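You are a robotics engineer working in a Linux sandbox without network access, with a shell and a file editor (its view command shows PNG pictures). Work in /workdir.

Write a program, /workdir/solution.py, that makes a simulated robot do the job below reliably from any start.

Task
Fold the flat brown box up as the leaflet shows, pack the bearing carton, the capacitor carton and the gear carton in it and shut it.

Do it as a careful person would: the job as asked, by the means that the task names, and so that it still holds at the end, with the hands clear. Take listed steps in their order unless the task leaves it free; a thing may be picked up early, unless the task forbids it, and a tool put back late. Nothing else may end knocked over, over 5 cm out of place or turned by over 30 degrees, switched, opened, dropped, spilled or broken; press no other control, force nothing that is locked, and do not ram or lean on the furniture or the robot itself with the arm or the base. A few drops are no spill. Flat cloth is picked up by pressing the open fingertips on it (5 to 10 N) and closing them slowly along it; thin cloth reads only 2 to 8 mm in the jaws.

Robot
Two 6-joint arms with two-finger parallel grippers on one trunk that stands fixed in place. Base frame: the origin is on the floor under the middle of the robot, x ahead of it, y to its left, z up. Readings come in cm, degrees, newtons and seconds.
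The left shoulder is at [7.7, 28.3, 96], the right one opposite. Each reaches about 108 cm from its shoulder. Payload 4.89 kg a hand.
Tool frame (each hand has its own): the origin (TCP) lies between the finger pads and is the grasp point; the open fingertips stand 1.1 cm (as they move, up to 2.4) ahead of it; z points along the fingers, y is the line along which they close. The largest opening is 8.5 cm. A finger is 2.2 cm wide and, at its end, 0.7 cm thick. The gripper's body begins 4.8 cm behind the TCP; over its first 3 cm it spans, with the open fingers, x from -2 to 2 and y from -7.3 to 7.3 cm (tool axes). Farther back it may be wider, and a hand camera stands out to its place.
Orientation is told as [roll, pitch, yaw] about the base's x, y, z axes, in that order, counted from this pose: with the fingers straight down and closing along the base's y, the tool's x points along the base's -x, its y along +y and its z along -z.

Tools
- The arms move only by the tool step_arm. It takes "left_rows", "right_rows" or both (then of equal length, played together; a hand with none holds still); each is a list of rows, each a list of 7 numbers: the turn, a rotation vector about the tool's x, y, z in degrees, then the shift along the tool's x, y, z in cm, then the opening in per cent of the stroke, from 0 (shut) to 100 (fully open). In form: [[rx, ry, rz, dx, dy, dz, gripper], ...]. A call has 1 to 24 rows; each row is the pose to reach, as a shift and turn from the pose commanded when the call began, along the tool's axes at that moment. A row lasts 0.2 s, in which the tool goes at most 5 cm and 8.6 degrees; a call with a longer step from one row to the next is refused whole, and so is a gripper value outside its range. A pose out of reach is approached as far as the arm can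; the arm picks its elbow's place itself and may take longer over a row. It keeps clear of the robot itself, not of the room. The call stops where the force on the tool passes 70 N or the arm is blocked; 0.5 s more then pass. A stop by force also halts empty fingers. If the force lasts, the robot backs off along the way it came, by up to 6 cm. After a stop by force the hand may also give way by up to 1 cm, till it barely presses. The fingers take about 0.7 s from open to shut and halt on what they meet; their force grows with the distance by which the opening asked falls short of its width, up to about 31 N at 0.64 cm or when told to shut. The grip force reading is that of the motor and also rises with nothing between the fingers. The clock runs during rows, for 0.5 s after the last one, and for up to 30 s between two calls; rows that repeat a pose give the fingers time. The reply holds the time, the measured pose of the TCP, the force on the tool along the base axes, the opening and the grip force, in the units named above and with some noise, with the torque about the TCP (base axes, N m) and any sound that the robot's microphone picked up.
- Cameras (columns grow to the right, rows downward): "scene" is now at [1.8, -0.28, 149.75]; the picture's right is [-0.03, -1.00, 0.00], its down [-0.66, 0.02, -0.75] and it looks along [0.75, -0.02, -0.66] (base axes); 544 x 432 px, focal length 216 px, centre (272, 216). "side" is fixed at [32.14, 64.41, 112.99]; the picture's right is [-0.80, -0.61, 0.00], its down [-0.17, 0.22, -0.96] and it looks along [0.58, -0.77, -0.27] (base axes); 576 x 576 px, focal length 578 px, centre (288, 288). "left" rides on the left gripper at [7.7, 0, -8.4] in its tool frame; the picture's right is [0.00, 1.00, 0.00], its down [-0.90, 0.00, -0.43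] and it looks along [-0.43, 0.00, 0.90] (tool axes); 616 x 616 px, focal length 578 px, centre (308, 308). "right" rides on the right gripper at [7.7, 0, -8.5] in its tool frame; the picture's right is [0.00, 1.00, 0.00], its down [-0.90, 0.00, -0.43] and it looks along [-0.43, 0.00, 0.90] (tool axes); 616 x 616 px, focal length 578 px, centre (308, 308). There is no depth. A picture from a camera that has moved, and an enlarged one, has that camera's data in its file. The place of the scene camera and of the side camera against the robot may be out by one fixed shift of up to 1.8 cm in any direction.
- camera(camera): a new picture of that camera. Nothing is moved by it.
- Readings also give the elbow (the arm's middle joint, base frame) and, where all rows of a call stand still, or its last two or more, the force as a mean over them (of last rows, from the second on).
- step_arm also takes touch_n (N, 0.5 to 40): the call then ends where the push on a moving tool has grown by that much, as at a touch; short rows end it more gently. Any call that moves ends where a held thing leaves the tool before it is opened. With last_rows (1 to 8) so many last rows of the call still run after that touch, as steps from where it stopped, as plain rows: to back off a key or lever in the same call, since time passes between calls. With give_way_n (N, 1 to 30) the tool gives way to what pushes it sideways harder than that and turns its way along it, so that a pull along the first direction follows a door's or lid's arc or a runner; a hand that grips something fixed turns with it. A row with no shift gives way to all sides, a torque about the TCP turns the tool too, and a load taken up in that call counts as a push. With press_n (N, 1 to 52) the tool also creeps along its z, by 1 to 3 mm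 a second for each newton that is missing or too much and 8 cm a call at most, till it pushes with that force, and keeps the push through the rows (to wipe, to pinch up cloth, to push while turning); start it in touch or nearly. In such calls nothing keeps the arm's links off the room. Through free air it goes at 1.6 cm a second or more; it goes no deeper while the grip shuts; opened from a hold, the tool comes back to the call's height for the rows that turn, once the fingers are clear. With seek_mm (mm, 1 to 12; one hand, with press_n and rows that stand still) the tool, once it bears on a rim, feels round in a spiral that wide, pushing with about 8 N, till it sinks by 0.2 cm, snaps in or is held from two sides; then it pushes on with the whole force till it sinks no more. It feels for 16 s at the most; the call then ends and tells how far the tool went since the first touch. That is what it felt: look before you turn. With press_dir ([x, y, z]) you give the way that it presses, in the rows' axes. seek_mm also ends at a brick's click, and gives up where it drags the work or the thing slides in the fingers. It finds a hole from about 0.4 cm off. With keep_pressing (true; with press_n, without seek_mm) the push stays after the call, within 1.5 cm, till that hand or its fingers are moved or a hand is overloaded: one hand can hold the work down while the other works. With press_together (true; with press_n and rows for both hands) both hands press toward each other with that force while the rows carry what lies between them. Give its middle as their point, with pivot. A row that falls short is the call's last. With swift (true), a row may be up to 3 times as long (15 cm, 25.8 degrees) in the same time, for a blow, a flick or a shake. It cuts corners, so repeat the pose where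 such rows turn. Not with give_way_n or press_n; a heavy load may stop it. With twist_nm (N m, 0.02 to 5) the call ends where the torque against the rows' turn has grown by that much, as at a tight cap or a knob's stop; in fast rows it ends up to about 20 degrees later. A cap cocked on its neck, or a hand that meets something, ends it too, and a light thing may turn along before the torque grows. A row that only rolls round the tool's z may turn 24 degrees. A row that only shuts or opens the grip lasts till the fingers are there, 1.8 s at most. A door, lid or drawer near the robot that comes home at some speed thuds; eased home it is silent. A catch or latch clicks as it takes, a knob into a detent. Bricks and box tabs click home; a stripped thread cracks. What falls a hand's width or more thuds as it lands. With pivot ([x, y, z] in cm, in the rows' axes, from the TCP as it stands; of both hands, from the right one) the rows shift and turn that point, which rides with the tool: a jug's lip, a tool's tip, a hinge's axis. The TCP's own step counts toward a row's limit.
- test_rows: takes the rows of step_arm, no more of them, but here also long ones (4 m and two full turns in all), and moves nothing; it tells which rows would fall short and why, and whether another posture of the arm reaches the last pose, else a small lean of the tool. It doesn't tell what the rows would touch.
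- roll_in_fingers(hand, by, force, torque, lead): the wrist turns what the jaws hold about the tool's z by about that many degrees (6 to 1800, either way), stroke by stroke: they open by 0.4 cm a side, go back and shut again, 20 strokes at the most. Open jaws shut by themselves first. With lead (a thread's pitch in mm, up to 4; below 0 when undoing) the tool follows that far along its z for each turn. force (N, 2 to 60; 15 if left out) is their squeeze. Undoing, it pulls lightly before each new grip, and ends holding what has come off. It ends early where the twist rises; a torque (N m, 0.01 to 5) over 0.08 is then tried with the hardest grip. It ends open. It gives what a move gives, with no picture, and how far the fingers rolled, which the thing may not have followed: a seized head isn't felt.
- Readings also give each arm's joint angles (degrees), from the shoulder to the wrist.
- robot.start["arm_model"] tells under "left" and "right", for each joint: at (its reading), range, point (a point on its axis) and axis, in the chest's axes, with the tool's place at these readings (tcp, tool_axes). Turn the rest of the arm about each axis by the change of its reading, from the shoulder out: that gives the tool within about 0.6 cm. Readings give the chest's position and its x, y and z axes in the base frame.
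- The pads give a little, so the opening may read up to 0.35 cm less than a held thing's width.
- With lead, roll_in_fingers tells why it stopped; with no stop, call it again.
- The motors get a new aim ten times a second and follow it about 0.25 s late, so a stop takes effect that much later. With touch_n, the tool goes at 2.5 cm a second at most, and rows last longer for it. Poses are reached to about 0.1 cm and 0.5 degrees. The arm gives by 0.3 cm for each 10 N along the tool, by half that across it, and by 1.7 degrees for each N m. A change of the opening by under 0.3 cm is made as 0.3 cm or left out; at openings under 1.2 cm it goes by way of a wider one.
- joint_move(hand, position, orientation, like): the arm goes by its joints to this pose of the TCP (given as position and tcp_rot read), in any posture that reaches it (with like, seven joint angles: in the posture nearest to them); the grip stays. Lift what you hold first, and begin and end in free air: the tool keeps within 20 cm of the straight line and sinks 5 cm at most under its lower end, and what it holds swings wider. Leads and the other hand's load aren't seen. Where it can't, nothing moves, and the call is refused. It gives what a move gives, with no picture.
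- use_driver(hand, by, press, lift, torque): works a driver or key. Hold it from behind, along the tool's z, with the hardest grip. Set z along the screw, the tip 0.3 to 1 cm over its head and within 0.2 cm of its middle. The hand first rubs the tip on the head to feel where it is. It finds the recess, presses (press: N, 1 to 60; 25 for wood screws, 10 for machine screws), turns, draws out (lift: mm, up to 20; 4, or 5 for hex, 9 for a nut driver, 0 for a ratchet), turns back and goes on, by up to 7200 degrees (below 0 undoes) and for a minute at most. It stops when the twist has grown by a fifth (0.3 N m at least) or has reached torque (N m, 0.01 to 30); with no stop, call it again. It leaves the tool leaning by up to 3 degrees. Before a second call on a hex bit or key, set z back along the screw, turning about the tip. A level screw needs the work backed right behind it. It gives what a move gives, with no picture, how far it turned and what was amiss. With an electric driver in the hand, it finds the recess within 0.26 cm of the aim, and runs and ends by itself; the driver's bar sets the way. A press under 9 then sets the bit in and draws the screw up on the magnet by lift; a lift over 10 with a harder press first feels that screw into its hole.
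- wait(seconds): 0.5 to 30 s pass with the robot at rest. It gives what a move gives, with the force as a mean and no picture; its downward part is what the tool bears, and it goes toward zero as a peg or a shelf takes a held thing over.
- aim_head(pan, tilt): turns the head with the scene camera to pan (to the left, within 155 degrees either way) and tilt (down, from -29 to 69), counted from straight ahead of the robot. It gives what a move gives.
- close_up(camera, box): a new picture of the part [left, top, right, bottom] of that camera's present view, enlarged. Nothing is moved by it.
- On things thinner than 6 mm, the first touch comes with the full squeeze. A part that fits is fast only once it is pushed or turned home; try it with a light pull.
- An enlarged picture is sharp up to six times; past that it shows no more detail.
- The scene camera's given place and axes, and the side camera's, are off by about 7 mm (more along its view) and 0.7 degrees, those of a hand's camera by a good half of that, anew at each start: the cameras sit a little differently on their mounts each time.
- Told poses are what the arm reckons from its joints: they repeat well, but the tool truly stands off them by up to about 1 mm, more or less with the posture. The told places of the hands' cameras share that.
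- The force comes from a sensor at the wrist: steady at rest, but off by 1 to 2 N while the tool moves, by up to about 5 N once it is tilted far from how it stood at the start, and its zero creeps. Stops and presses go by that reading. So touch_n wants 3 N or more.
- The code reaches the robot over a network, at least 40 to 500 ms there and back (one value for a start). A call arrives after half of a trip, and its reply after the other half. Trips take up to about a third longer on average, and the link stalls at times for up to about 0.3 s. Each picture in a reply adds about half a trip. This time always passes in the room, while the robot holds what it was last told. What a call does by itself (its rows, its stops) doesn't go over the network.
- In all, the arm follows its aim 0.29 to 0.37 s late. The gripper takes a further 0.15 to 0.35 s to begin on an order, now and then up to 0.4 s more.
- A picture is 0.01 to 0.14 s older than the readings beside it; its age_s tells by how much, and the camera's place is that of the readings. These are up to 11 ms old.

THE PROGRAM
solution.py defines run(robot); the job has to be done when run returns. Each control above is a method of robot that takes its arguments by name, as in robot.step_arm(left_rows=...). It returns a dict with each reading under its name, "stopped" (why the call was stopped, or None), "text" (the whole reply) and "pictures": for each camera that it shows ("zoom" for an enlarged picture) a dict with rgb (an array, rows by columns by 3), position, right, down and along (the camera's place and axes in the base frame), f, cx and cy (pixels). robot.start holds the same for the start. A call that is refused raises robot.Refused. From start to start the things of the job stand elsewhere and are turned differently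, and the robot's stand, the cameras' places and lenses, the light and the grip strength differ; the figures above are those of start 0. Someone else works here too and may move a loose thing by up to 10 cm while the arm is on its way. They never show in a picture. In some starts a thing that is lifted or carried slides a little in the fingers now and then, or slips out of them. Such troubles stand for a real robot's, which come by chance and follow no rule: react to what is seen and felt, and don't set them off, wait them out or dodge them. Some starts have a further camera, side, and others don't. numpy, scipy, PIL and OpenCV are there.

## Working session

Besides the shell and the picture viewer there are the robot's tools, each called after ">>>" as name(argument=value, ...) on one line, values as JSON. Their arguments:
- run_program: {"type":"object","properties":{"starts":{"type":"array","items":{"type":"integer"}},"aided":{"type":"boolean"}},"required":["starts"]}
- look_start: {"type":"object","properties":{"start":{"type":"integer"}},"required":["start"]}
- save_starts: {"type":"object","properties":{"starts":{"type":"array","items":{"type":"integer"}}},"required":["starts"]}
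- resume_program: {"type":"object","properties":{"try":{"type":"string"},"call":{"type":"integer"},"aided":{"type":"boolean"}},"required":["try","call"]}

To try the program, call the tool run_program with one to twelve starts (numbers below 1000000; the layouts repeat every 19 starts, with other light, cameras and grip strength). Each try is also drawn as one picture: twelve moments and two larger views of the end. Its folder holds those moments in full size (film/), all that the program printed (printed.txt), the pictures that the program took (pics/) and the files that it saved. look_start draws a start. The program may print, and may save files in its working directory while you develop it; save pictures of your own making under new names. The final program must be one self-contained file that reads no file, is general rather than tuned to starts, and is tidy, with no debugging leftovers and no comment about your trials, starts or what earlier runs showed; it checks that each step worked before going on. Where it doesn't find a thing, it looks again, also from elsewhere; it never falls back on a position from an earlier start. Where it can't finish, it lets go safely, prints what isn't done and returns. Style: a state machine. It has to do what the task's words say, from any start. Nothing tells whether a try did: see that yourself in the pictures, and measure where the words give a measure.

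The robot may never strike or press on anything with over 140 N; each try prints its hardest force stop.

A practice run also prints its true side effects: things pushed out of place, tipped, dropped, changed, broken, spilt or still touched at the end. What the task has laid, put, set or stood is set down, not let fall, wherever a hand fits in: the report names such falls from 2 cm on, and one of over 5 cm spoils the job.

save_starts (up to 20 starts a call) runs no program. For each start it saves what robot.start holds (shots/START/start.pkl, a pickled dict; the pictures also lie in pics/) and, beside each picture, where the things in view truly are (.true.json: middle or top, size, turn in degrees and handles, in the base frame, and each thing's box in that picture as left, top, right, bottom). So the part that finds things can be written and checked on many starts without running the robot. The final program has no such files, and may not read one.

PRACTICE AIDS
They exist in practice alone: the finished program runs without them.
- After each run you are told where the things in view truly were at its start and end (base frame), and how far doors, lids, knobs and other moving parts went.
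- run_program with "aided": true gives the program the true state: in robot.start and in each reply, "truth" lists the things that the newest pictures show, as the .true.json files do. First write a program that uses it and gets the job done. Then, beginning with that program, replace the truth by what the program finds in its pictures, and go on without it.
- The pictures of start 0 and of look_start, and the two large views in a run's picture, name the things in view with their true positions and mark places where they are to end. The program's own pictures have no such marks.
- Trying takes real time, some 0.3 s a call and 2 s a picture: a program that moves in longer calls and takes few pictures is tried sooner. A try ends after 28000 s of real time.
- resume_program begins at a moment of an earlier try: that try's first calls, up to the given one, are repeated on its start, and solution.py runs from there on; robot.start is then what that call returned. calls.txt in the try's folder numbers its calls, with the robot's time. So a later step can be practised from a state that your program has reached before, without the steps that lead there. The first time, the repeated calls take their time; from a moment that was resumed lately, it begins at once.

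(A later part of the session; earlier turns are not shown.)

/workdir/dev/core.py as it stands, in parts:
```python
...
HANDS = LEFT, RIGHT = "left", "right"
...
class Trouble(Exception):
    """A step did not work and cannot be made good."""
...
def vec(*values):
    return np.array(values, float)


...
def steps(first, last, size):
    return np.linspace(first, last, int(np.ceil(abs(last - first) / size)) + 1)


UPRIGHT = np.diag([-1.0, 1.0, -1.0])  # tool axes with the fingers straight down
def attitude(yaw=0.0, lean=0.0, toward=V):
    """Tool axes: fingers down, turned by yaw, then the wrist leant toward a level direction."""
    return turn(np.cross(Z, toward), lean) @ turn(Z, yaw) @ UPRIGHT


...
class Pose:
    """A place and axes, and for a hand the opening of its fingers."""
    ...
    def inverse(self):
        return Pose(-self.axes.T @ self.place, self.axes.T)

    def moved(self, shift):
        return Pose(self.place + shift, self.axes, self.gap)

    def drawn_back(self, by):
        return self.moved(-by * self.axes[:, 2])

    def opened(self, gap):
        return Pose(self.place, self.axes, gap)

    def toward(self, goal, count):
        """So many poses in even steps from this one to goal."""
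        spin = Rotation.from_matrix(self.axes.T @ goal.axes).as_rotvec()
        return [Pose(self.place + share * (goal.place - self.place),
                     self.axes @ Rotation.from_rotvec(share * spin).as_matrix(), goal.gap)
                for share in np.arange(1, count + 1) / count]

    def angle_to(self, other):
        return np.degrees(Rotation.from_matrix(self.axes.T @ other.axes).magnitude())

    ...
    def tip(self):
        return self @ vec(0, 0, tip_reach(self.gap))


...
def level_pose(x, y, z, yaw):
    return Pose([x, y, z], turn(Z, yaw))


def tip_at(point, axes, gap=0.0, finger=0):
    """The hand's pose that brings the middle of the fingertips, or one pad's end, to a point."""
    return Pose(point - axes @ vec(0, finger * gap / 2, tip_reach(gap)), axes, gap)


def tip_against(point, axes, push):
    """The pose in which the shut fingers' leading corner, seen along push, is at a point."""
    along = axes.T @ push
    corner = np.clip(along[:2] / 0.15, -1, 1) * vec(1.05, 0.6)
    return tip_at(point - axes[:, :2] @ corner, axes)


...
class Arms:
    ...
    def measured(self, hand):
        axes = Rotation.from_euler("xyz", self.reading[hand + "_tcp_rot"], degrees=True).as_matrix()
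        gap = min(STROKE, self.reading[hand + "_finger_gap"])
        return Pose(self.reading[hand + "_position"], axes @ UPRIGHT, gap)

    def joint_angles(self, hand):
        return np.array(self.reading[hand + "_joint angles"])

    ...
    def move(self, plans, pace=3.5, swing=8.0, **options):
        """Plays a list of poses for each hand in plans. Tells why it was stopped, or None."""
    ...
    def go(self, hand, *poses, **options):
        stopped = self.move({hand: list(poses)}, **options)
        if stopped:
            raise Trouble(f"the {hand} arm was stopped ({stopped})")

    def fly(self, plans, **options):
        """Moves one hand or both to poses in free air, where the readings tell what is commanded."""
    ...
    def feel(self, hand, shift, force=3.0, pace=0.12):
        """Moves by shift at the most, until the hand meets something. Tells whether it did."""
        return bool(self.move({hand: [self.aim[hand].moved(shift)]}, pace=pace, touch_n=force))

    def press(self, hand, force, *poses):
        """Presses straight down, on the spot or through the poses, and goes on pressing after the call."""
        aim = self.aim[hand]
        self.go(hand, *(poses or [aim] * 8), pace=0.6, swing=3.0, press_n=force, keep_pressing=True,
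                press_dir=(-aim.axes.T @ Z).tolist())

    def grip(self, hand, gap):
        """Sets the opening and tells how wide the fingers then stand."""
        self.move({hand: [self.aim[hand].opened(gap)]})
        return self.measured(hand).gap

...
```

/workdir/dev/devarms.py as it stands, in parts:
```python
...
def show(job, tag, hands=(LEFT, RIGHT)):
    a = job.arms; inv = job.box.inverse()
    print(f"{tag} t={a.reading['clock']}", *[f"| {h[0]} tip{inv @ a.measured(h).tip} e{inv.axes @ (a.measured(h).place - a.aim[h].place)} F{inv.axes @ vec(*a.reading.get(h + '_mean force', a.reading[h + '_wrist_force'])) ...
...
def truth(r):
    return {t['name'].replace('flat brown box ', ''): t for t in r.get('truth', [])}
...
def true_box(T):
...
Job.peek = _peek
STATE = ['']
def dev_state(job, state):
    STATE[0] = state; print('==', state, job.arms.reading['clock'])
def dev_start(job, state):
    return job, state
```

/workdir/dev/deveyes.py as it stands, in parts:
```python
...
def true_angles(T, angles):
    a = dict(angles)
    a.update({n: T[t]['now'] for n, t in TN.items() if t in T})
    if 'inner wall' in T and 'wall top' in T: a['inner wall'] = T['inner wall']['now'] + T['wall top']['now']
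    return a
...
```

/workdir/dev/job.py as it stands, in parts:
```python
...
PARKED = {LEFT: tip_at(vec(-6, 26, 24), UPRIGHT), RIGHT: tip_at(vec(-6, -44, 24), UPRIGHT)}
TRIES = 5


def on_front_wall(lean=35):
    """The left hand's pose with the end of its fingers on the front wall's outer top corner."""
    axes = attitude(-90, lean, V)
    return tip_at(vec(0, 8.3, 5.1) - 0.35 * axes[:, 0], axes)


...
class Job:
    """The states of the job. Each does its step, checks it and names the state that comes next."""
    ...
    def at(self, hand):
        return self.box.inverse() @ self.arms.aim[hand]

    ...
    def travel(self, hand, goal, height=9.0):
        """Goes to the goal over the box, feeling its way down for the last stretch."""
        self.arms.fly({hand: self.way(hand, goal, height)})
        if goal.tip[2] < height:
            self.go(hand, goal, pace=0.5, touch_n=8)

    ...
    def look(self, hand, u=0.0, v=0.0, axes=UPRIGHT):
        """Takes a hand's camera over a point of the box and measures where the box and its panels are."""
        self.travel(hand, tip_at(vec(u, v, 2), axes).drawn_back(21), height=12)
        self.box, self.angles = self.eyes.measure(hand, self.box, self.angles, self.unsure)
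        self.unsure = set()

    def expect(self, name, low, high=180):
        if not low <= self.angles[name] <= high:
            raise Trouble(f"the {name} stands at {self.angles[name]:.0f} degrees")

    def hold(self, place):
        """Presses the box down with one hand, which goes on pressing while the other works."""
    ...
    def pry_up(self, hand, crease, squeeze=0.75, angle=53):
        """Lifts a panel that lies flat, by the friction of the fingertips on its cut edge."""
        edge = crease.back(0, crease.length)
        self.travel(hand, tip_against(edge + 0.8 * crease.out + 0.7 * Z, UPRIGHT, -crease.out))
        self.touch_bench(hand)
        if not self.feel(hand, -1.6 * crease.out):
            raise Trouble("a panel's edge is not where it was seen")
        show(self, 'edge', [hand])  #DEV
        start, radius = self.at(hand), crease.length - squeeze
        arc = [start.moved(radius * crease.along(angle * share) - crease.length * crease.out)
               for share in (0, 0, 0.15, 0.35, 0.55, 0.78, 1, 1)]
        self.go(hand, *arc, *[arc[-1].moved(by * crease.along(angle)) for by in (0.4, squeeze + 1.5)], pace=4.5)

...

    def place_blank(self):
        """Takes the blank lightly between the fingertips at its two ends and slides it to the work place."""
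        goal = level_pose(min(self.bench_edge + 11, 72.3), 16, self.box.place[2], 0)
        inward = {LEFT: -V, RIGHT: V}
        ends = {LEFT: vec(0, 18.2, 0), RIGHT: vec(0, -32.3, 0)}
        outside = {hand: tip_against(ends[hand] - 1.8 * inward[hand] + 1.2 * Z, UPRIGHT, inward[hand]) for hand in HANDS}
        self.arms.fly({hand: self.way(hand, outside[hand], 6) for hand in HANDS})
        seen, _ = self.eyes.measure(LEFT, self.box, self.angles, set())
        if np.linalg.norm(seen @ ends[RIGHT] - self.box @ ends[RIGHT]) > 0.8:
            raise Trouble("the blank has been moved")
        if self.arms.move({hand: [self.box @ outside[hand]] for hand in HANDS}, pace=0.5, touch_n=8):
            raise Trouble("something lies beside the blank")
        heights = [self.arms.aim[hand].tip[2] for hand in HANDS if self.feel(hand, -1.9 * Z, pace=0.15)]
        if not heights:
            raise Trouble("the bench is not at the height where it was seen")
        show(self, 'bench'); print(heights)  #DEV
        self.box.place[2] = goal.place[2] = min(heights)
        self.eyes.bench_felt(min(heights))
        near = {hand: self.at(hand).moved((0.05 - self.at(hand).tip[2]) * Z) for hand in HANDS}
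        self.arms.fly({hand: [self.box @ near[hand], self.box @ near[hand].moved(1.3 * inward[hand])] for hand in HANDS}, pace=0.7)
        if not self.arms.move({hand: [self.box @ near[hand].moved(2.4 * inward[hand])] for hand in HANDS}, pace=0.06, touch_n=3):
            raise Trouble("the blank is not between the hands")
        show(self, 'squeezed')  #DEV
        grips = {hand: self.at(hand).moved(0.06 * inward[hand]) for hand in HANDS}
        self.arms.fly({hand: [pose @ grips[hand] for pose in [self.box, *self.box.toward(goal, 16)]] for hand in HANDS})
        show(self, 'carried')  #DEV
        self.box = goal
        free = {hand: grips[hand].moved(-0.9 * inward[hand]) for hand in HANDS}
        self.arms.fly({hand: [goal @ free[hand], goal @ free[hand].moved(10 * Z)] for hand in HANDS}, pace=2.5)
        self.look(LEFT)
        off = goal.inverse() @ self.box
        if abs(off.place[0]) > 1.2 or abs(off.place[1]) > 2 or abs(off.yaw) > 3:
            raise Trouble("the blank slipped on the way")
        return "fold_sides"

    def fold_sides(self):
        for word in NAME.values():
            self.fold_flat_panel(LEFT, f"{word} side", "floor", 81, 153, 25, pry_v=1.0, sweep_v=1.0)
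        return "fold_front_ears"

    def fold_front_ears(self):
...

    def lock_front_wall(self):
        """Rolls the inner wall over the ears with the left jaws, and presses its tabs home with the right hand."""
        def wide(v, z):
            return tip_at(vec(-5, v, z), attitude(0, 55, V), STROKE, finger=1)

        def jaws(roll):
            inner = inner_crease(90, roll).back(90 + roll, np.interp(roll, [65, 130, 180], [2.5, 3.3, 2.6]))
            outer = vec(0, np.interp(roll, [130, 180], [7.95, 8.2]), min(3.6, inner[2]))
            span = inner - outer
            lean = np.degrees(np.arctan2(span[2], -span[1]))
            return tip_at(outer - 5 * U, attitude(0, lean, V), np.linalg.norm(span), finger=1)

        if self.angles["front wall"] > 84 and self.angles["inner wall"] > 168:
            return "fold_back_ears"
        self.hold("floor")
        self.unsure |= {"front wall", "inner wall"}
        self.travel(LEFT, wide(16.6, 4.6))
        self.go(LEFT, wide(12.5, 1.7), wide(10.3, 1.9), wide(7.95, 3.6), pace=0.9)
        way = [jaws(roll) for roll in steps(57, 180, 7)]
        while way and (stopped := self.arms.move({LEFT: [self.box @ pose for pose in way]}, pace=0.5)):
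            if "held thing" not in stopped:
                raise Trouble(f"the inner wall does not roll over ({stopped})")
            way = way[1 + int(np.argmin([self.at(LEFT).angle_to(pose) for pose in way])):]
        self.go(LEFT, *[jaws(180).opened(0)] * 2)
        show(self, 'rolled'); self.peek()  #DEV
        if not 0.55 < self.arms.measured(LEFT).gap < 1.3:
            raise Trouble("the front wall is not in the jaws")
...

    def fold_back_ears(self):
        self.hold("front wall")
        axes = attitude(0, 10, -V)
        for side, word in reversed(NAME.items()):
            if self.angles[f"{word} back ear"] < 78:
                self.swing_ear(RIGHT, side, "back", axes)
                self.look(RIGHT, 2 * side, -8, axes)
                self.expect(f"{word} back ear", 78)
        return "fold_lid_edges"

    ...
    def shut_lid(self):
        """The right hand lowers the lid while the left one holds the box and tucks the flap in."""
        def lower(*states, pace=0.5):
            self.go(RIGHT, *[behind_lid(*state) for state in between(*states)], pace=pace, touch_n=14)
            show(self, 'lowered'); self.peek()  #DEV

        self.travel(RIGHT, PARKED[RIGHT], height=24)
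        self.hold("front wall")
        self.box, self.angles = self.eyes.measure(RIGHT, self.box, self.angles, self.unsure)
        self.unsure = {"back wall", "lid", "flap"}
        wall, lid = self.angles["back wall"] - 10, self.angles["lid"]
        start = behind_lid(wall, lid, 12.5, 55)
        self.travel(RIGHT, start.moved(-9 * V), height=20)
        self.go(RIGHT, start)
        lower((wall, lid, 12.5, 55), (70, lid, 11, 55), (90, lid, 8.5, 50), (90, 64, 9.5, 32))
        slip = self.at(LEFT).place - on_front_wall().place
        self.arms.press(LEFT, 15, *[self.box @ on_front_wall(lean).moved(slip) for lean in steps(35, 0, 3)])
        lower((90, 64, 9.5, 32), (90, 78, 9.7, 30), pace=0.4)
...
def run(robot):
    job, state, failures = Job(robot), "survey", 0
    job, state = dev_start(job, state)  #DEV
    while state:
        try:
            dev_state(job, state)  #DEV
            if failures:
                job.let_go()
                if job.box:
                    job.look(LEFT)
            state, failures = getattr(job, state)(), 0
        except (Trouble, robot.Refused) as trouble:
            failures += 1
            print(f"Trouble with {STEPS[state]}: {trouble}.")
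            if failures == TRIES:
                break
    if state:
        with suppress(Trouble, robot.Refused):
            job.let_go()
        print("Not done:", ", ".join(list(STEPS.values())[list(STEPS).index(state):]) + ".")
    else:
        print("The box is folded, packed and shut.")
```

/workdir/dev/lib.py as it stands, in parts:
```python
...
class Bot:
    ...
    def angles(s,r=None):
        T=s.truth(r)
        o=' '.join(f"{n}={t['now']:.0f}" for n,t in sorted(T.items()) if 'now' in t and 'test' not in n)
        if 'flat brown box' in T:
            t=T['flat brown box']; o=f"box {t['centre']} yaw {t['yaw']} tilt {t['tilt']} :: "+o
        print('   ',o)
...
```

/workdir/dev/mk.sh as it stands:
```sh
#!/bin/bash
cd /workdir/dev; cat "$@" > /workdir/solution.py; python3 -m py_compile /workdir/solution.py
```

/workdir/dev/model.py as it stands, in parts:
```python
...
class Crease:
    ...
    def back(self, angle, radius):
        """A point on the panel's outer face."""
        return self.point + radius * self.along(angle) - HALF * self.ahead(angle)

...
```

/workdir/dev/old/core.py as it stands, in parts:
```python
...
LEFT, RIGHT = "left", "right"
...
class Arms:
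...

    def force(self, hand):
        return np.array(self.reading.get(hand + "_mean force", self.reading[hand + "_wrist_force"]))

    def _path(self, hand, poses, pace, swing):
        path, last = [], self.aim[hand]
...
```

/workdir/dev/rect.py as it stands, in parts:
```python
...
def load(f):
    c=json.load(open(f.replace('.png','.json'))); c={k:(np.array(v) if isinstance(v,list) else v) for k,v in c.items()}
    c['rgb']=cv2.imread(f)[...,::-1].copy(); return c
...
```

```bash
cd /workdir/dev; python3 - <<'E'
s=open('job.py').read()
s=s.replace('''np.interp(roll, [65, 130, 180], [2.5, 3.3, 2.6]))''','''np.interp(roll, [65, 130, 157, 180], [2.5, 3.3, 3.8, 2.6]))''')
old=s[s.index("        way = [jaws(roll) for roll in steps(57, 180, 7)]"):s.index("    def fold_back_ears(self):")]
new='''        for part in (steps(57, 130, 7), steps(136, 157, 7), steps(162, 168, 6), steps(174, 180, 6)):
          way = [jaws(roll) for roll in part]
          while way and (stopped := self.arms.move({LEFT: [self.box @ pose for pose in way]}, pace=0.5)):
            if "held thing" not in stopped:
                raise Trouble(f"the inner wall does not roll over ({stopped})")
            way = way[1 + int(np.argmin([self.at(LEFT).angle_to(pose) for pose in way])):]
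          show(self, 'roll'); self.peek()  #DEV
        self.go(LEFT, *[jaws(180).opened(0)] * 2)
        show(self, 'rolled'); self.peek()  #DEV
        if self.arms.measured(LEFT).gap > 1.2:
            self.go(LEFT, self.at(LEFT).moved(0.8 * Z), pace=0.2)
            show(self, 'risen'); self.peek()  #DEV
        if not 0.55 < self.arms.measured(LEFT).gap < 1.2:
            raise Trouble("the front wall is not in the jaws")
        self.held_at = None
        self.arms.grip(LEFT, 0.62)
        show(self, 'eased'); self.peek(); print(self.arms.reading['text'])  #DEV
        axes = attitude(90, 42, -V)
        wall = (self.box.inverse() @ self.arms.measured(LEFT)).place[1]
        self.travel(RIGHT, tip_at(vec(5.5, 0, 8), axes), height=8)
        self.go(RIGHT, tip_at(vec(5.5, wall - 0.4, 6.3) - 1.1 * axes[:, 0], axes), pace=0.5, touch_n=8)
        if not self.feel(RIGHT, -1.8 * Z, force=4, pace=0.2):
            raise Trouble("the front wall is not under the right hand")
        clicks = 0
        for force in (22, 30, 38, 46):
            self.arms.press(RIGHT, force)
            show(self, 'pressed'); self.peek()  #DEV
            clicks += self.arms.reading["text"].count("click")
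            if clicks >= 2:
                break
        off = self.at(RIGHT).moved(5 * Z)
        self.arms.fly({RIGHT: [self.box @ off, self.box @ off.moved(3 * Z - 16 * V)]}, pace=2.5)
        self.arms.grip(LEFT, 3.0)
        self.look(LEFT, 0, 4)
        self.peek()  #DEV
        self.expect("front wall", 84)
        self.expect("inner wall", 168, 195)
        return "fold_back_ears"

'''
s=s.replace(old,new)
s=s.replace('''    job, state, failures = Job(robot), "survey", 0
''','''    dev_prepare(robot)  #DEV
    job, state, failures = Job(robot), "survey", 0
''')
s=s.replace('''            dev_state(job, state)  #DEV
''','''            if dev_state(job, state): return  #DEV
''')
open('job.py','w').write(s)
s=open('devarms.py').read()
s=s[:s.index("STATE = ['']")]+'''STATE = ['']
SAVED = []
OPT = dict(resume=None, state=None, held=None, stop=None, visits=99)
JOBKEYS = ('box', 'angles', 'unsure', 'held_at', 'carrier', 'cartons', 'bench_edge')
def plain(x):
    if isinstance(x, Pose): return ('POSE', x.place.copy(), x.axes.copy(), x.gap)
    if isinstance(x, dict): return {k: plain(v) for k, v in x.items()}
    if isinstance(x, set): return set(x)
    return x
def posed(x):
    if isinstance(x, tuple) and len(x) == 4 and isinstance(x[0], str) and x[0] == 'POSE': return Pose(*x[1:])
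    if isinstance(x, dict): return {k: posed(v) for k, v in x.items()}
    return x
def dev_state(job, state):
    STATE[0] = state; print('==', state, job.arms.reading['clock'])
    SAVED.append(dict(state=state, clock=job.arms.reading['clock'], job=plain({k: getattr(job, k, None) for k in JOBKEYS}), aim=plain(job.arms.aim),
                      eyes=plain({k: v for k, v in vars(job.eyes).items() if k in ('mounts', 'bench')})))
    pickle.dump(dict(states=SAVED, model=job.arms.model), open('states.pkl', 'wb'))
    return state == OPT['stop'] or len(SAVED) > OPT['visits']
def dev_prepare(robot):
    if 'arm_model' not in robot.start:
        robot.start['arm_model'] = pickle.load(open('/workdir/runs/029_start5/looks.pkl', 'rb'))['model']
def dev_start(job, state):
    if OPT['resume']:
        clock = job.arms.reading['clock']
        S = min(pickle.load(open(f"/workdir/runs/{OPT['resume']}/states.pkl", 'rb'))['states'], key=lambda s: abs(s['clock'] - clock))
        print('resumed', S['state'], S['clock'], clock)
        vars(job).update(posed(S['job'])); vars(job.eyes).update(posed(S['eyes'])); job.arms.aim = posed(S['aim'])
        return job, OPT['state'] or S['state']
    if OPT['state']:
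        T = {}
        for cam in ('scene', 'side', LEFT, RIGHT):
            try: T.update(truth(job.arms.robot.camera(camera=cam)))
            except job.arms.robot.Refused: pass
        job.box = true_box(T); job.angles = true_angles(T, job.angles); job.held_at = OPT['held']
        job.peek('resumed')
        return job, OPT['state']
    return job, state
'''
open('devarms.py','w').write(s)
E
python3 - <<'E'
import pickle,numpy as np
a=pickle.load(open('/workdir/runs/029_start5/looks.pkl','rb'))['model'];b=pickle.load(open('/workdir/runs/029_start17/looks.pkl','rb'))['model']
print(a['left']);print(b['left'])
E
ls /workdir/runs/029_start5/pics/000*png /workdir/runs/029_start17/pics/000*png
echo "OPT.update(state='lock_front_wall', held='floor', stop='fold_back_ears', visits=1); PEEK[0]='side'" > opt.py
./mk.sh core.py model.py job.py deveyes.py devarms.py opt.py
```

```text
{'at': [15.83, 6.66, 0.0, 89.51, 96.13, 89.92, 15.81], 'range': [[-170.0, 170.0], [-95.0, 112.0], [0.0, 0.0], [2.0, 164.0], [-66.0, 273.0], [-170.0, 170.0], [-175.0, 175.0]], 'point': [[6.0, 42.0, 0.0], [2.24, 28.72, 0.0], [2.24, 28.72, 0.0], [10.55, 39.98, 42.21], [48.05, 29.35, 38.0], [44.58, 17.13, 38.0], [54.19, 14.39, 27.99]], 'axis': [[0.0, 0.0, -1.0], [0.2728, 0.9621, 0.0], [0.0, 0.0, 0.0], [0.2728, 0.9621, 0.0], [-0.2728, -0.9621, 0.0], [0.9621, -0.2728, -0.0007], [0.0011, 0.0012, 1.0]], 'slides': [False, False, False, False, False, False, False], 'tcp': [54.18, 14.37, 13.79], 'tool_axes': [[-1.0, 0.0003, 0.0011], [0.0003, 1.0, -0.0012], [-0.0011, -0.0012, -1.0]]}
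{'at': [-0.63, -3.24, 0.0, 101.48, 98.26, 90.04, -0.62], 'range': [[-170.0, 170.0], [-95.0, 112.0], [0.0, 0.0], [2.0, 164.0], [-66.0, 273.0], [-170.0, 170.0], [-175.0, 175.0]], 'point': [[6.0, 42.0, 0.0], [6.15, 28.2, 0.0], [6.15, 28.2, 0.0], [3.61, 41.27, 42.43], [42.4, 41.7, 36.81], [42.54, 29.0, 36.81], [52.54, 29.12, 26.82]], 'axis': [[0.0, 0.0, -1.0], [-0.011, 0.9999, 0.0], [0.0, 0.0, 0.0], [-0.011, 0.9999, 0.0], [0.011, -0.9999, 0.0], [0.9999, 0.011, 0.0003], [-0.0003, -0.0008, 1.0]], 'slides': [False, False, False, False, False, False, False], 'tcp': [52.54, 29.13, 12.61], 'tool_axes': [[-1.0, -0.0001, -0.0003], [-0.0001, 1.0, 0.0008], [0.0003, 0.0008, -1.0]]}
/workdir/runs/029_start17/pics/000_left.png
/workdir/runs/029_start17/pics/000_right.png
/workdir/runs/029_start17/pics/000_scene.png
/workdir/runs/029_start17/pics/000_side.png
/workdir/runs/029_start5/pics/000_left.png
/workdir/runs/029_start5/pics/000_right.png
/workdir/runs/029_start5/pics/000_scene.png
/workdir/runs/029_start5/pics/000_side.png
```

>>> resume_program(try="029_start5", call=183, aided=true)

```text
start 5: the program ran to its end; ended at 445 s after 37 calls; force stops 0; side effects: none; picture: runs/030_start5/film.png
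truly, at the start (base frame, cm): flat brown box middle [55.2, -10.2, 76.1], turned 167.0 degrees; bearing carton middle [80.6, 4.3, 77.2], turned -73.0 degrees; flat brown box inside top [55.1, -10.4, 76.3], turned 167.0 degrees; capacitor carton middle [80.4, -6.8, 77.3], turned -106.0 degrees; gear carton middle [80.2, -15.3, 77.1], turned -90.0 degrees; flat brown box lid flap middle [48.5, -39.7, 76.1], turned to 0.0 degrees (shut 90.0, open 0.0); flat brown box lid middle [50.6, -30.3, 76.1], turned to -0.0 degrees (shut 90.0, open 0.0); flat brown box left lid wing middle [60.3, -32.9, 76.1], turned to 0.0 degrees (shut 90.0, open 0.0); flat brown box right lid wing middle [40.8, -28.4, 76.1], turned to 0.0 degrees (shut 90.0, open 0.0); flat brown box back wall middle [52.8, -20.5, 76.1], turned to -0.0 degrees (shut 90.0, open 0.0); flat brown box left back ear middle [63.6, -22.9, 76.1], turned to 0.0 degrees (shut 90.0, open 0.0); flat brown box inner wall middle [58.7, 5.4, 76.1], turned to 0.0 degrees (shut 90.0, open 0.0); flat brown box wall top middle [58.1, 2.8, 76.1], turned to -0.0 degrees (shut 90.0, open 0.0); flat brown box right front ear middle [46.8, 2.7, 76.1], turned to -0.0 degrees (shut 90.0, open 0.0); flat brown box right back ear middle [42.1, -18.0, 76.1], turned to 0.0 degrees (shut 90.0, open 0.0); flat brown box front wall middle [57.5, 0.1, 76.1], turned to -0.0 degrees (shut 90.0, open 0.0)
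truly, at the end (base frame, cm): flat brown box middle [55.3, 15.2, 76.1], turned 180.0 degrees; bearing carton middle [80.6, 4.3, 77.2], turned -73.0 degrees; flat brown box inside top [55.3, 15.1, 76.3], turned 180.0 degrees; capacitor carton middle [80.4, -6.8, 77.3], turned -106.0 degrees; gear carton middle [80.2, -15.3, 77.1], turned -90.0 degrees; flat brown box left back ear middle [64.3, 4.7, 78.5], turned to -8.9 degrees (shut 90.0, open 0.0); flat brown box back wall middle [55.2, 4.7, 76.1], turned to 0.0 degrees (shut 90.0, open 0.0); flat brown box left side middle [64.0, 15.2, 78.6], turned to 88.8 degrees (shut 90.0, open 0.0); flat brown box lid middle [55.2, -5.4, 76.1], turned to -0.0 degrees (shut 90.0, open 0.0); flat brown box left lid wing middle [65.2, -5.8, 76.2], turned to 0.0 degrees (shut 90.0, open 0.0); flat brown box right back ear middle [45.8, 4.9, 78.5], turned to -14.4 degrees (shut 90.0, open 0.0); flat brown box wall top middle [55.3, 23.1, 81.0], turned to 78.7 degrees (shut 90.0, open 0.0); flat brown box right side middle [46.6, 15.3, 78.6], turned to 88.8 degrees (shut 90.0, open 0.0); flat brown box left front ear middle [61.1, 23.0, 78.6], turned to 89.6 degrees (shut 90.0, open 0.0); flat brown box inner wall middle [55.3, 22.7, 78.7], turned to 100.3 degrees (shut 90.0, open 0.0); flat brown box front wall middle [55.3, 23.4, 78.6], turned to 89.5 degrees (shut 90.0, open 0.0)
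truly, parts that move: flat brown box lid flap turns from 90 (shut) to 0 (open) degrees: 0 at the start, 0 to 0 on the way, 0 at the end; flat brown box lid turns from 90 (shut) to 0 (open) degrees: -0 at the start, -0.3 to -0 on the way, -0 at the end; flat brown box left lid wing turns from 90 (shut) to 0 (open) degrees: 0 at the start, 0 to 0 on the way, 0 at the end; flat brown box right lid wing turns from 90 (shut) to 0 (open) degrees: 0 at the start, 0 to 0 on the way, 0 at the end; flat brown box back wall turns from 90 (shut) to 0 (open) degrees: -0 at the start, -1.3 to 0.3 on the way, 0 at the end; flat brown box left back ear turns from 90 (shut) to 0 (open) degrees: 0 at the start, -21.4 to 0.1 on the way, -8.9 at the end; flat brown box inner wall turns from 90 (shut) to 0 (open) degrees: 0 at the start, 0 to 119.2 on the way, 100.3 at the end; flat brown box wall top turns from 90 (shut) to 0 (open) degrees: -0 at the start, -0 to 80.3 on the way, 78.7 at the end
.79 -3.4 ] g0.92 | r tip[ 0.16 -2.91  0.47] e[0.1  0.09 0.  ] F[ 1.27 -3.68 25.7 ] g0.0
     >  box[0.1 0.  0.1] yaw 0.0 tilt 0 nS=88 fS=88 nFE=90 fFE=90 nBE=-14 fBE=-9 FW=90 WT=61 IW=119 unseen:FLAP,nW,fW
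rolled t=419.3 | l tip[-4.96  7.75  2.25] e[ 0.05  0.   -0.1 ] F[-0.81 -2.99 -0.85] g0.92 | r tip[ 0.16 -2.9   0.47] e[0.1 0.1 0. ] F[ 1.31 -3.96 25.49] g0.0
     >  box[0.1 0.1 0.1] yaw 0.0 tilt 0 nS=88 fS=88 nFE=90 fFE=90 nBE=-14 fBE=-9 FW=90 WT=60 IW=119 unseen:FLAP,nW,fW
eased t=420.9 | l tip[-4.96  7.77  2.25] e[ 0.05  0.01 -0.1 ] F[ 0.75 -3.33 -0.81] g0.92 | r tip[ 0.16 -2.89  0.47] e[0.1  0.11 0.  ] F[ 1.22 -3.6  25.58] g0.0
     >  box[0.1 0.1 0.1] yaw 0.0 tilt 0 nS=88 fS=88 nFE=90 fFE=90 nBE=-14 fBE=-9 FW=90 WT=60 IW=119 unseen:FLAP,nW,fW
clock: 420.9
left_position: [50.4, 22.96, 80.58]
left_tcp_rot: [0.1, 0.2, -0.5]
left_wrist_force: [0.7, -3.8, -0.5]
left_mean force: [0.69, -3.34, -0.81]
left_moment: [-0.07, 0.16, 0.06]
left_finger_gap: 0.92
left_grip_force: 8.9
left_joint angles: [7.1, 18.2, 0.0, 125.4, 143.4, 90.1, 6.6]
left_elbow: [19.09, 39.71, 136.4]
right_position: [55.27, 10.85, 78.37]
right_tcp_rot: [35.5, -0.5, -0.7]
right_wrist_force: [1.3, -2.9, 25.3]
right_mean force: [1.15, -3.62, 25.58]
right_still pressing with: 26
right_moment: [0.14, 0.03, -0.01]
right_finger_gap: 0.0
right_grip_force: 20.2
right_joint angles: [26.0, 43.1, 0.0, 101.9, 163.1, 58.9, 31.7]
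right_elbow: [31.8, -28.6, 127.01]
left joints allow a turn about the tool's z of: [180.0, -160.0]
chest position: [-0.04, -0.02, 96.01]
chest axes: [[1.0, 0.0, 0.0004], [0.0, 1.0, 0.0002], [-0.0004, -0.0002, 1.0]]
head pan, tilt: [-4.9, 48.9]
pressed t=434.8 | l tip[-4.94  7.95  2.23] e[ 0.07  0.18 -0.12] F[ 1.36  1.68 -1.13] g0.96 | r tip[5.57 8.01 5.52] e[ 0.06 -0.2  -0.27] F[-1.48 -5.53 17.46] g0.0
     >  box[0.1 0.2 0.3] yaw 0.0 tilt 1 nS=88 fS=88 nFE=90 fFE=90 nBE=-14 fBE=-9 FW=90 WT=63 IW=117 BW=-1 unseen:LID,FLAP,nW,fW
   NOTE 437.2 ['heard: click, click']
pressed t=437.2 | l tip[-4.94  7.94  2.23] e[ 0.07  0.18 -0.12] F[ 2.15  2.6  -1.13] g0.99 | r tip[5.62 7.92 5.24] e[ 0.11 -0.3  -0.56] F[-3.36 -8.43 27.21] g0.0
     >  box[0.1 0.2 0.3] yaw 0.0 tilt 1 nS=89 fS=89 nFE=90 fFE=90 nBE=-14 fBE=-9 FW=90 WT=80 IW=100 BW=-1 unseen:LID,FLAP,nW,fW
     look [55.3 15.2 76. ] -0.5 {'front wall': 90, 'inner wall': 179, 'far side': 89} unseen []
     >  box[0.  0.  0.1] yaw 0.0 tilt 0 nS=89 fS=89 fFE=90 nBE=-14 fBE=-9 FW=90 WT=79 IW=100 unseen:nFE,FLAP,nW
== fold_back_ears 444.2
```

```bash
cd /workdir; head -12 runs/030_start5/printed.txt | cut -c1-230
```

```text
     > resumed box[0.  0.  0.1] yaw -1.0 tilt 0 nS=88 fS=86 nFE=91 fFE=92 nBE=-14 fBE=-9 FW=48 WT=21 IW=27 unseen:FLAP,nW,fW
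== lock_front_wall 397.6
roll t=409.8 | l tip[-4.95  6.49  3.69] e[ 0.04 -0.03  0.2 ] F[-0.21  0.6   3.6 ] g3.04 | r tip[ 0.16 -3.14  0.47] e[ 0.1  -0.13  0.  ] F[  2.01 -10.66  25.8 ] g0.0
     >  box[ 0.1 -0.2  0.1] yaw 0.0 tilt 0 nS=87 fS=86 nFE=91 fFE=93 nBE=-14 fBE=-9 FW=90 WT=60 IW=66 unseen:FLAP,nW,fW
   NOTE 411.9 ['stopped in row 4 (left hand): the held thing left the tool; the commanded pose is now the measured one']
roll t=414.0 | l tip[-4.91  7.04  1.83] e[0.08 0.06 0.05] F[ 0.92 -0.98  1.8 ] g2.24 | r tip[ 0.19 -3.06  0.49] e[ 0.13 -0.05  0.02] F[ 1.77 -8.77 26.  ] g0.0
     >  box[ 0.1 -0.1  0.1] yaw 0.0 tilt 0 nS=88 fS=88 nFE=90 fFE=90 nBE=-14 fBE=-9 FW=88 WT=63 IW=96 unseen:FLAP,nW,fW
roll t=415.8 | l tip[-4.95  7.42  1.9 ] e[ 0.04  0.02 -0.07] F[ 1.96 -3.06 -1.7 ] g1.52 | r tip[ 0.16 -3.    0.5 ] e[0.1  0.01 0.03] F[ 1.43 -6.67 25.4 ] g0.0
     >  box[ 0.1 -0.1  0.1] yaw 0.0 tilt 0 nS=88 fS=88 nFE=90 fFE=90 nBE=-14 fBE=-9 FW=89 WT=62 IW=107 unseen:FLAP,nW,fW
roll t=417.7 | l tip[-4.97  7.74  2.23] e[ 0.04 -0.02 -0.12] F[ 0.55 -2.79 -3.4 ] g0.92 | r tip[ 0.16 -2.91  0.47] e[0.1  0.09 0.  ] F[ 1.27 -3.68 25.7 ] g0.0
     >  box[0.1 0.  0.1] yaw 0.0 tilt 0 nS=88 fS=88 nFE=90 fFE=90 nBE=-14 fBE=-9 FW=90 WT=61 IW=119 unseen:FLAP,nW,fW
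rolled t=419.3 | l tip[-4.96  7.75  2.25] e[ 0.05  0.   -0.1 ] F[-0.81 -2.99 -0.85] g0.92 | r tip[ 0.16 -2.9   0.47] e[0.1 0.1 0. ] F[ 1.31 -3.96 25.49] g0.0
```

```bash
cd /workdir/dev
python3 - <<'E'
s=open('job.py').read()
old=s[s.index("        for part in (steps(57, 130, 7)"):s.index("    def fold_back_ears(self):")]
new='''        way = [jaws(roll) for roll in steps(57, 180, 6)]
        while way and (stopped := self.arms.move({LEFT: [self.box @ pose for pose in way]}, pace=0.5)):
            if "held thing" not in stopped:
                raise Trouble(f"the inner wall does not roll over ({stopped})")
            way = way[1 + int(np.argmin([self.at(LEFT).angle_to(pose) for pose in way])):]
        if self.arms.grip(LEFT, 0) > 1.2:
            show(self, 'jammed'); self.peek()  #DEV
            self.go(LEFT, self.at(LEFT).moved(0.8 * Z), pace=0.2)
        show(self, 'rolled'); self.peek()  #DEV
        if not 0.7 < self.arms.grip(LEFT, 0.62) < 1.2:
            raise Trouble("the front wall is not in the jaws")

    def press_tabs_home(self):
        """Presses on the top of the wall that the left jaws hold. Tells whether the tabs clicked."""
        self.held_at = None
        axes = attitude(90, 42, -V)
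        wall = (self.box.inverse() @ self.arms.measured(LEFT)).place[1]
        self.travel(RIGHT, tip_at(vec(5.5, 0, 8), axes), height=8)
        self.go(RIGHT, tip_at(vec(5.5, wall - 0.4, 6.3) - 1.1 * axes[:, 0], axes), pace=0.5, touch_n=8)
        if not self.feel(RIGHT, -1.8 * Z, force=4, pace=0.2):
            raise Trouble("the front wall is not under the right hand")
        clicks = 0
        for force in (26, 38, 46, 52):
            self.arms.press(RIGHT, force)
            show(self, 'pressed'); self.peek()  #DEV
            clicks += self.arms.reading["text"].count("click")
            if clicks and force > 30:
                break
        off = self.at(RIGHT).moved(5 * Z)
        self.arms.fly({RIGHT: [self.box @ off, self.box @ off.moved(3 * Z - 16 * V)]}, pace=2.5)
        self.arms.grip(LEFT, 3.0)
        return clicks > 0

    def lock_front_wall(self):
        self.hold("floor")
        self.unsure |= {"front wall", "inner wall"}
        self.roll_inner_wall()
        self.locked |= self.press_tabs_home()
        self.look(LEFT, 0, 4)
        self.peek()  #DEV
        self.expect("front wall", 84)
        self.expect("inner wall", 168, 195)
        if not self.locked:
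            raise Trouble("the tabs have not clicked into their slots")
        return "fold_back_ears"

'''
s=s.replace(old,new)
s=s.replace('''    def lock_front_wall(self):
        """Rolls the inner wall over the ears with the left jaws, and presses its tabs home with the right hand."""
''','''    def roll_inner_wall(self):
        """Rolls the inner wall over the ears with the left jaws. They rise at the end, to lift the tabs over the floor."""
''')
s=s.replace('''        if self.angles["front wall"] > 84 and self.angles["inner wall"] > 168:
            return "fold_back_ears"
        self.hold("floor")
        self.unsure |= {"front wall", "inner wall"}
        self.travel(LEFT, wide(16.6, 4.6))''','''        self.travel(LEFT, wide(16.6, 4.6))''')
s=s.replace('''        self.held_at = None
        self.carrier = None
''','''        self.locked = False
        self.held_at = None
        self.carrier = None
''')
s=s.replace('''        edge = crease.back(0, crease.length)
        self.travel(hand, tip_against(edge + 0.8 * crease.out + 0.7 * Z, UPRIGHT, -crease.out))''','''        edge = crease.back(0, crease.length)
        self.travel(hand, side_on(edge + 0.8 * crease.out + 0.7 * Z, -crease.out))''')
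s=s.replace('''def on_front_wall(lean=35):''','''def side_on(point, push):
    """The pose of upright shut fingers with their flat side, which does not climb a cut edge, at a point."""
    return tip_against(point, attitude(90 * push[1]), push)


def on_front_wall(lean=35):''')
old=s[s.index("    def place_blank(self):"):s.index("    def fold_sides(self):")]
new='''    def place_blank(self):
        """Takes the blank lightly between the fingertips at its two ends and slides it to the work place."""
        def beside(hand, gap, height):
            end, inward = BLANK_ENDS[hand]
            return side_on(end - gap * inward + height * Z, inward)

        def squeeze(gap):
            self.arms.fly({hand: [self.box @ beside(hand, gap, level[hand])] * 4 for hand in HANDS}, pace=0.7)
            return (self.arms.force(LEFT) - self.arms.force(RIGHT)) @ self.box.axes[:, 1] / 2

        self.arms.fly({hand: self.way(hand, beside(hand, 1.8, 0), 6) for hand in HANDS})
        was = self.box
        self.measure(LEFT)
        if max(np.linalg.norm(was @ end - self.box @ end) for end, _ in BLANK_ENDS.values()) > 1.5:
            raise Trouble("the blank has been moved")
        if self.arms.move({hand: [self.box @ beside(hand, 1.8, 1.2)] for hand in HANDS}, pace=0.5, touch_n=8):
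            raise Trouble("something lies beside the blank")
        felt = {hand: self.arms.aim[hand].tip[2] for hand in HANDS if self.feel(hand, -2.2 * Z, pace=0.15)}
        if not felt:
            raise Trouble("the bench is not at the height where it was seen")
        self.box = self.eyes.settle(self.box, np.mean(list(felt.values())))
        level = {hand: felt.get(hand, self.box.place[2]) - self.box.place[2] + 0.05 for hand in HANDS}
        show(self, 'bench'); print(felt)  #DEV
        squeeze(1.8)
        idle = squeeze(0.5)
        gap = next((gap for gap in np.arange(0.05, -0.5, -0.05) if squeeze(gap) - idle > 2), None)
        show(self, f'squeezed {gap} {idle}')  #DEV
        if gap is None:
            raise Trouble("the blank is not between the hands")
        goal = level_pose(min(self.bench_edge + 11, WORK_PLACE[0]), WORK_PLACE[1], self.box.place[2], 0)
        self.arms.fly({hand: [pose @ beside(hand, gap, level[hand]) for pose in self.box.toward(goal, 16)] for hand in HANDS})
        self.box = goal
        show(self, 'carried')  #DEV
        self.arms.fly({hand: [goal @ beside(hand, 0.9, height) for height in (level[hand], 10)] for hand in HANDS}, pace=2.5)
        self.look(LEFT)
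        off = goal.inverse() @ self.box
        if abs(off.place[0]) > 1.2 or abs(off.place[1]) > 2 or abs(off.yaw) > 3:
            raise Trouble("the blank slipped on the way")
        return "fold_sides"

'''
s=s.replace(old,new)
s=s.replace('''TRIES = 5
''','''BLANK_ENDS = {LEFT: (vec(0, 18.2, 0), -V), RIGHT: (vec(0, -32.3, 0), V)}
WORK_PLACE = 72.3, 16.5  # as far out as the arms can fold, and so far left that the raised lid leaves room to pick
TRIES = 5
''')
s=s.replace('''        self.travel(hand, tip_at(vec(u, v, 2), axes).drawn_back(21), height=12)
        self.box, self.angles = self.eyes.measure(hand, self.box, self.angles, self.unsure)
        self.unsure = set()
''','''        self.travel(hand, tip_at(vec(u, v, 2), axes).drawn_back(21), height=12)
        self.measure(hand)

    def measure(self, hand):
        self.box, self.angles = self.eyes.measure(hand, self.box, self.angles, self.unsure)
        self.unsure = set()
''')
s=s.replace('''        self.box, self.angles = self.eyes.measure(RIGHT, self.box, self.angles, self.unsure)
        self.unsure = {"back wall", "lid", "flap"}''','''        self.measure(RIGHT)
        self.unsure = {"back wall", "lid", "flap"}''')
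open('job.py','w').write(s)
s=open('core.py').read()
s=s.replace('''    def joint_angles(self, hand):''','''    def force(self, hand):
        return np.array(self.reading.get(hand + "_mean force", self.reading[hand + "_wrist_force"]))

    def joint_angles(self, hand):''')
open('core.py','w').write(s)
E
cat rect.py; python3 - <<'E'
import json,glob,numpy as np,cv2
from PIL import Image
for s in range(19):
    f=f'/workdir/shots/{s}/pics/000_scene'
    c=json.load(open(f+'.json')); im=np.array(Image.open(f+'.png').convert('RGB')).astype(float)
    d=json.load(open(f+'.true.json')); T={t['name']:t for t in (d if isinstance(d,list) else d['things'])}
    if s==0: print(c, T['gear carton'])
    def px(p):
        d=np.array(p)-c['position']; z=d@c['along']; return c['cx']+c['f']*(d@c['right'])/z, c['cy']+c['f']*(d@c['down'])/z
    def col(x,y,r=1):
        p=np.median(im[int(y)-r:int(y)+r+1,int(x)-r:int(x)+r+1].reshape(-1,3),0)+1
        return f"({p[0]:3.0f} {np.log(p[1]/p[0]):5.2f} {np.log(p[2]/p[0]):5.2f})"
    b=T.get('flat brown box',T.get('flat brown box inside'))['centre']
    o=f"{s:2d} card{col(*px(b),3)} table{col(*px([b[0]+17,b[1]-25,76]),3)}"
    for n in ('bearing','capacitor','gear'):
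        if n+' carton' in T:
            t=T[n+' carton']; k=[k for k in t if 'box' in k][0]; l,tp,r,bt=t[k]; o+=f" {n[:4]}{col((l+r)/2,(tp+bt)/2,3)}"
    print(o)
E
```

```text
import json,numpy as np,cv2
def load(f):
    c=json.load(open(f.replace('.png','.json'))); c={k:(np.array(v) if isinstance(v,list) else v) for k,v in c.items()}
    c['rgb']=cv2.imread(f)[...,::-1].copy(); return c
def proj(c,P):
    d=np.asarray(P)-c['position']; z=d@c['along']
    return np.stack([c['cx']+c['f']*(d@c['right'])/z,c['cy']+c['f']*(d@c['down'])/z],-1)
def rect(c,o,a,ur,vr,s,z=76.3):
    u=np.arange(ur[0],ur[1],1/s);v=np.arange(vr[0],vr[1],1/s)
    U,Vv=np.meshgrid(u,v,indexing='ij'); a=np.radians(a)
    P=np.stack([o[0]+U*np.cos(a)-Vv*np.sin(a),o[1]+U*np.sin(a)+Vv*np.cos(a),U*0+z],-1)
    m=(proj(c,P)-0.5).astype(np.float32)
    return cv2.remap(c['rgb'],m[...,0],m[...,1],cv2.INTER_CUBIC)
{'position': [1.8, -0.28, 149.75], 'right': [-0.0265, -0.9996, 0.0], 'down': [-0.6564, 0.0174, -0.7542], 'along': [0.7539, -0.02, -0.6566], 'f': 216.5, 'cx': 272.0, 'cy': 216.0, 'age_s': 0.048} {'name': 'gear carton', 'centre': [97.9, -7.9, 77.1], 'size': [5.2, 4.0, 2.2], 'yaw': -91.0, 'tilt': 0, 'foot_top_z': [76.0, 78.2], 'box': [276, 195, 285, 202]}
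 0 card(171 -0.26 -0.62) table( 16 -0.29 -0.47) bear( 60  0.00  0.32) capa( 67  0.15 -0.27) gear(200 -0.54 -1.43)
 1 card(127 -0.21 -0.51) table( 87 -0.51 -1.17) bear( 56  0.31  0.65) capa( 63  0.36  0.03) gear(169 -0.50 -1.28)
 2 card(178 -0.14 -0.42) table( 98 -0.47 -1.12) bear( 66  0.34  0.68) capa( 87  0.27  0.00) gear(187 -0.45 -1.15)
 3 card(143 -0.22 -0.56) table( 86 -0.47 -1.12) bear( 60  0.30  0.60) capa( 73  0.35  0.03) gear(170 -0.53 -1.37)
 4 card(194 -0.18 -0.45) table( 95 -0.44 -1.00) bear( 66  0.41  0.76) capa( 77  0.37  0.04) gear(191 -0.56 -1.54)
 5 card(144 -0.22 -0.52) table(112 -0.47 -1.05) bear( 67  0.33  0.73) capa( 69  0.17 -0.16) gear(207 -0.51 -1.27)
 6 card(151 -0.21 -0.54) table(161 -0.18 -0.47) bear( 70  0.32  0.67) capa( 83  0.38  0.02) gear(199 -0.48 -1.20)
 7 card(161 -0.17 -0.44) table( 84 -0.44 -1.03) bear( 62  0.35  0.69) capa( 72  0.32  0.05) gear(176 -0.50 -1.28)
 8 card(117 -0.19 -0.50) table( 71 -0.43 -1.13) bear( 53  0.40  0.76) capa( 65  0.41  0.05) gear(167 -0.50 -1.43)
 9 card(188 -0.21 -0.54) table(113 -0.36 -0.84) bear( 69  0.32  0.65) capa( 86  0.32 -0.02) gear(197 -0.54 -1.41)
10 card(177 -0.19 -0.54) table( 90 -0.47 -1.17) bear( 59  0.41  0.72) capa( 75  0.22 -0.11) gear(176 -0.57 -1.62)
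11 card(187 -0.19 -0.56) table( 91 -0.47 -1.18) bear( 68  0.34  0.63) capa( 81  0.24 -0.06) gear(194 -0.51 -1.38)
12 card(197 -0.22 -0.59) table( 97 -0.51 -1.24) bear( 72  0.26  0.55) capa( 77  0.30 -0.10) gear(188 -0.55 -1.74)
13 card(160 -0.24 -0.62) table( 26 -0.21 -0.37) bear( 49  0.37  0.68) capa( 69  0.28 -0.16) gear(172 -0.66 -1.85)
14 card(154 -0.18 -0.50) table( 90 -0.47 -1.17) bear( 64  0.31  0.65) capa( 68  0.27 -0.06) gear(181 -0.54 -1.53)
15 card(162 -0.13 -0.43) table( 84 -0.52 -1.79) bear( 66  0.39  0.71) capa( 56  0.39  0.04) gear(191 -0.46 -1.42)
16 card(189 -0.19 -0.51) table(189 -0.17 -0.47) bear( 71  0.38  0.71) capa( 95  0.34  0.02) gear(229 -0.47 -1.31)
17 card(148 -0.27 -0.65) table( 89 -0.58 -1.35) bear( 66  0.20  0.45) capa( 56  0.10 -0.39) gear(178 -0.61 -1.44)
18 card(172 -0.25 -0.63) table( 97 -0.55 -1.28) bear( 58  0.27  0.61) capa( 70  0.36 -0.11) gear(176 -0.63 -1.74)
```

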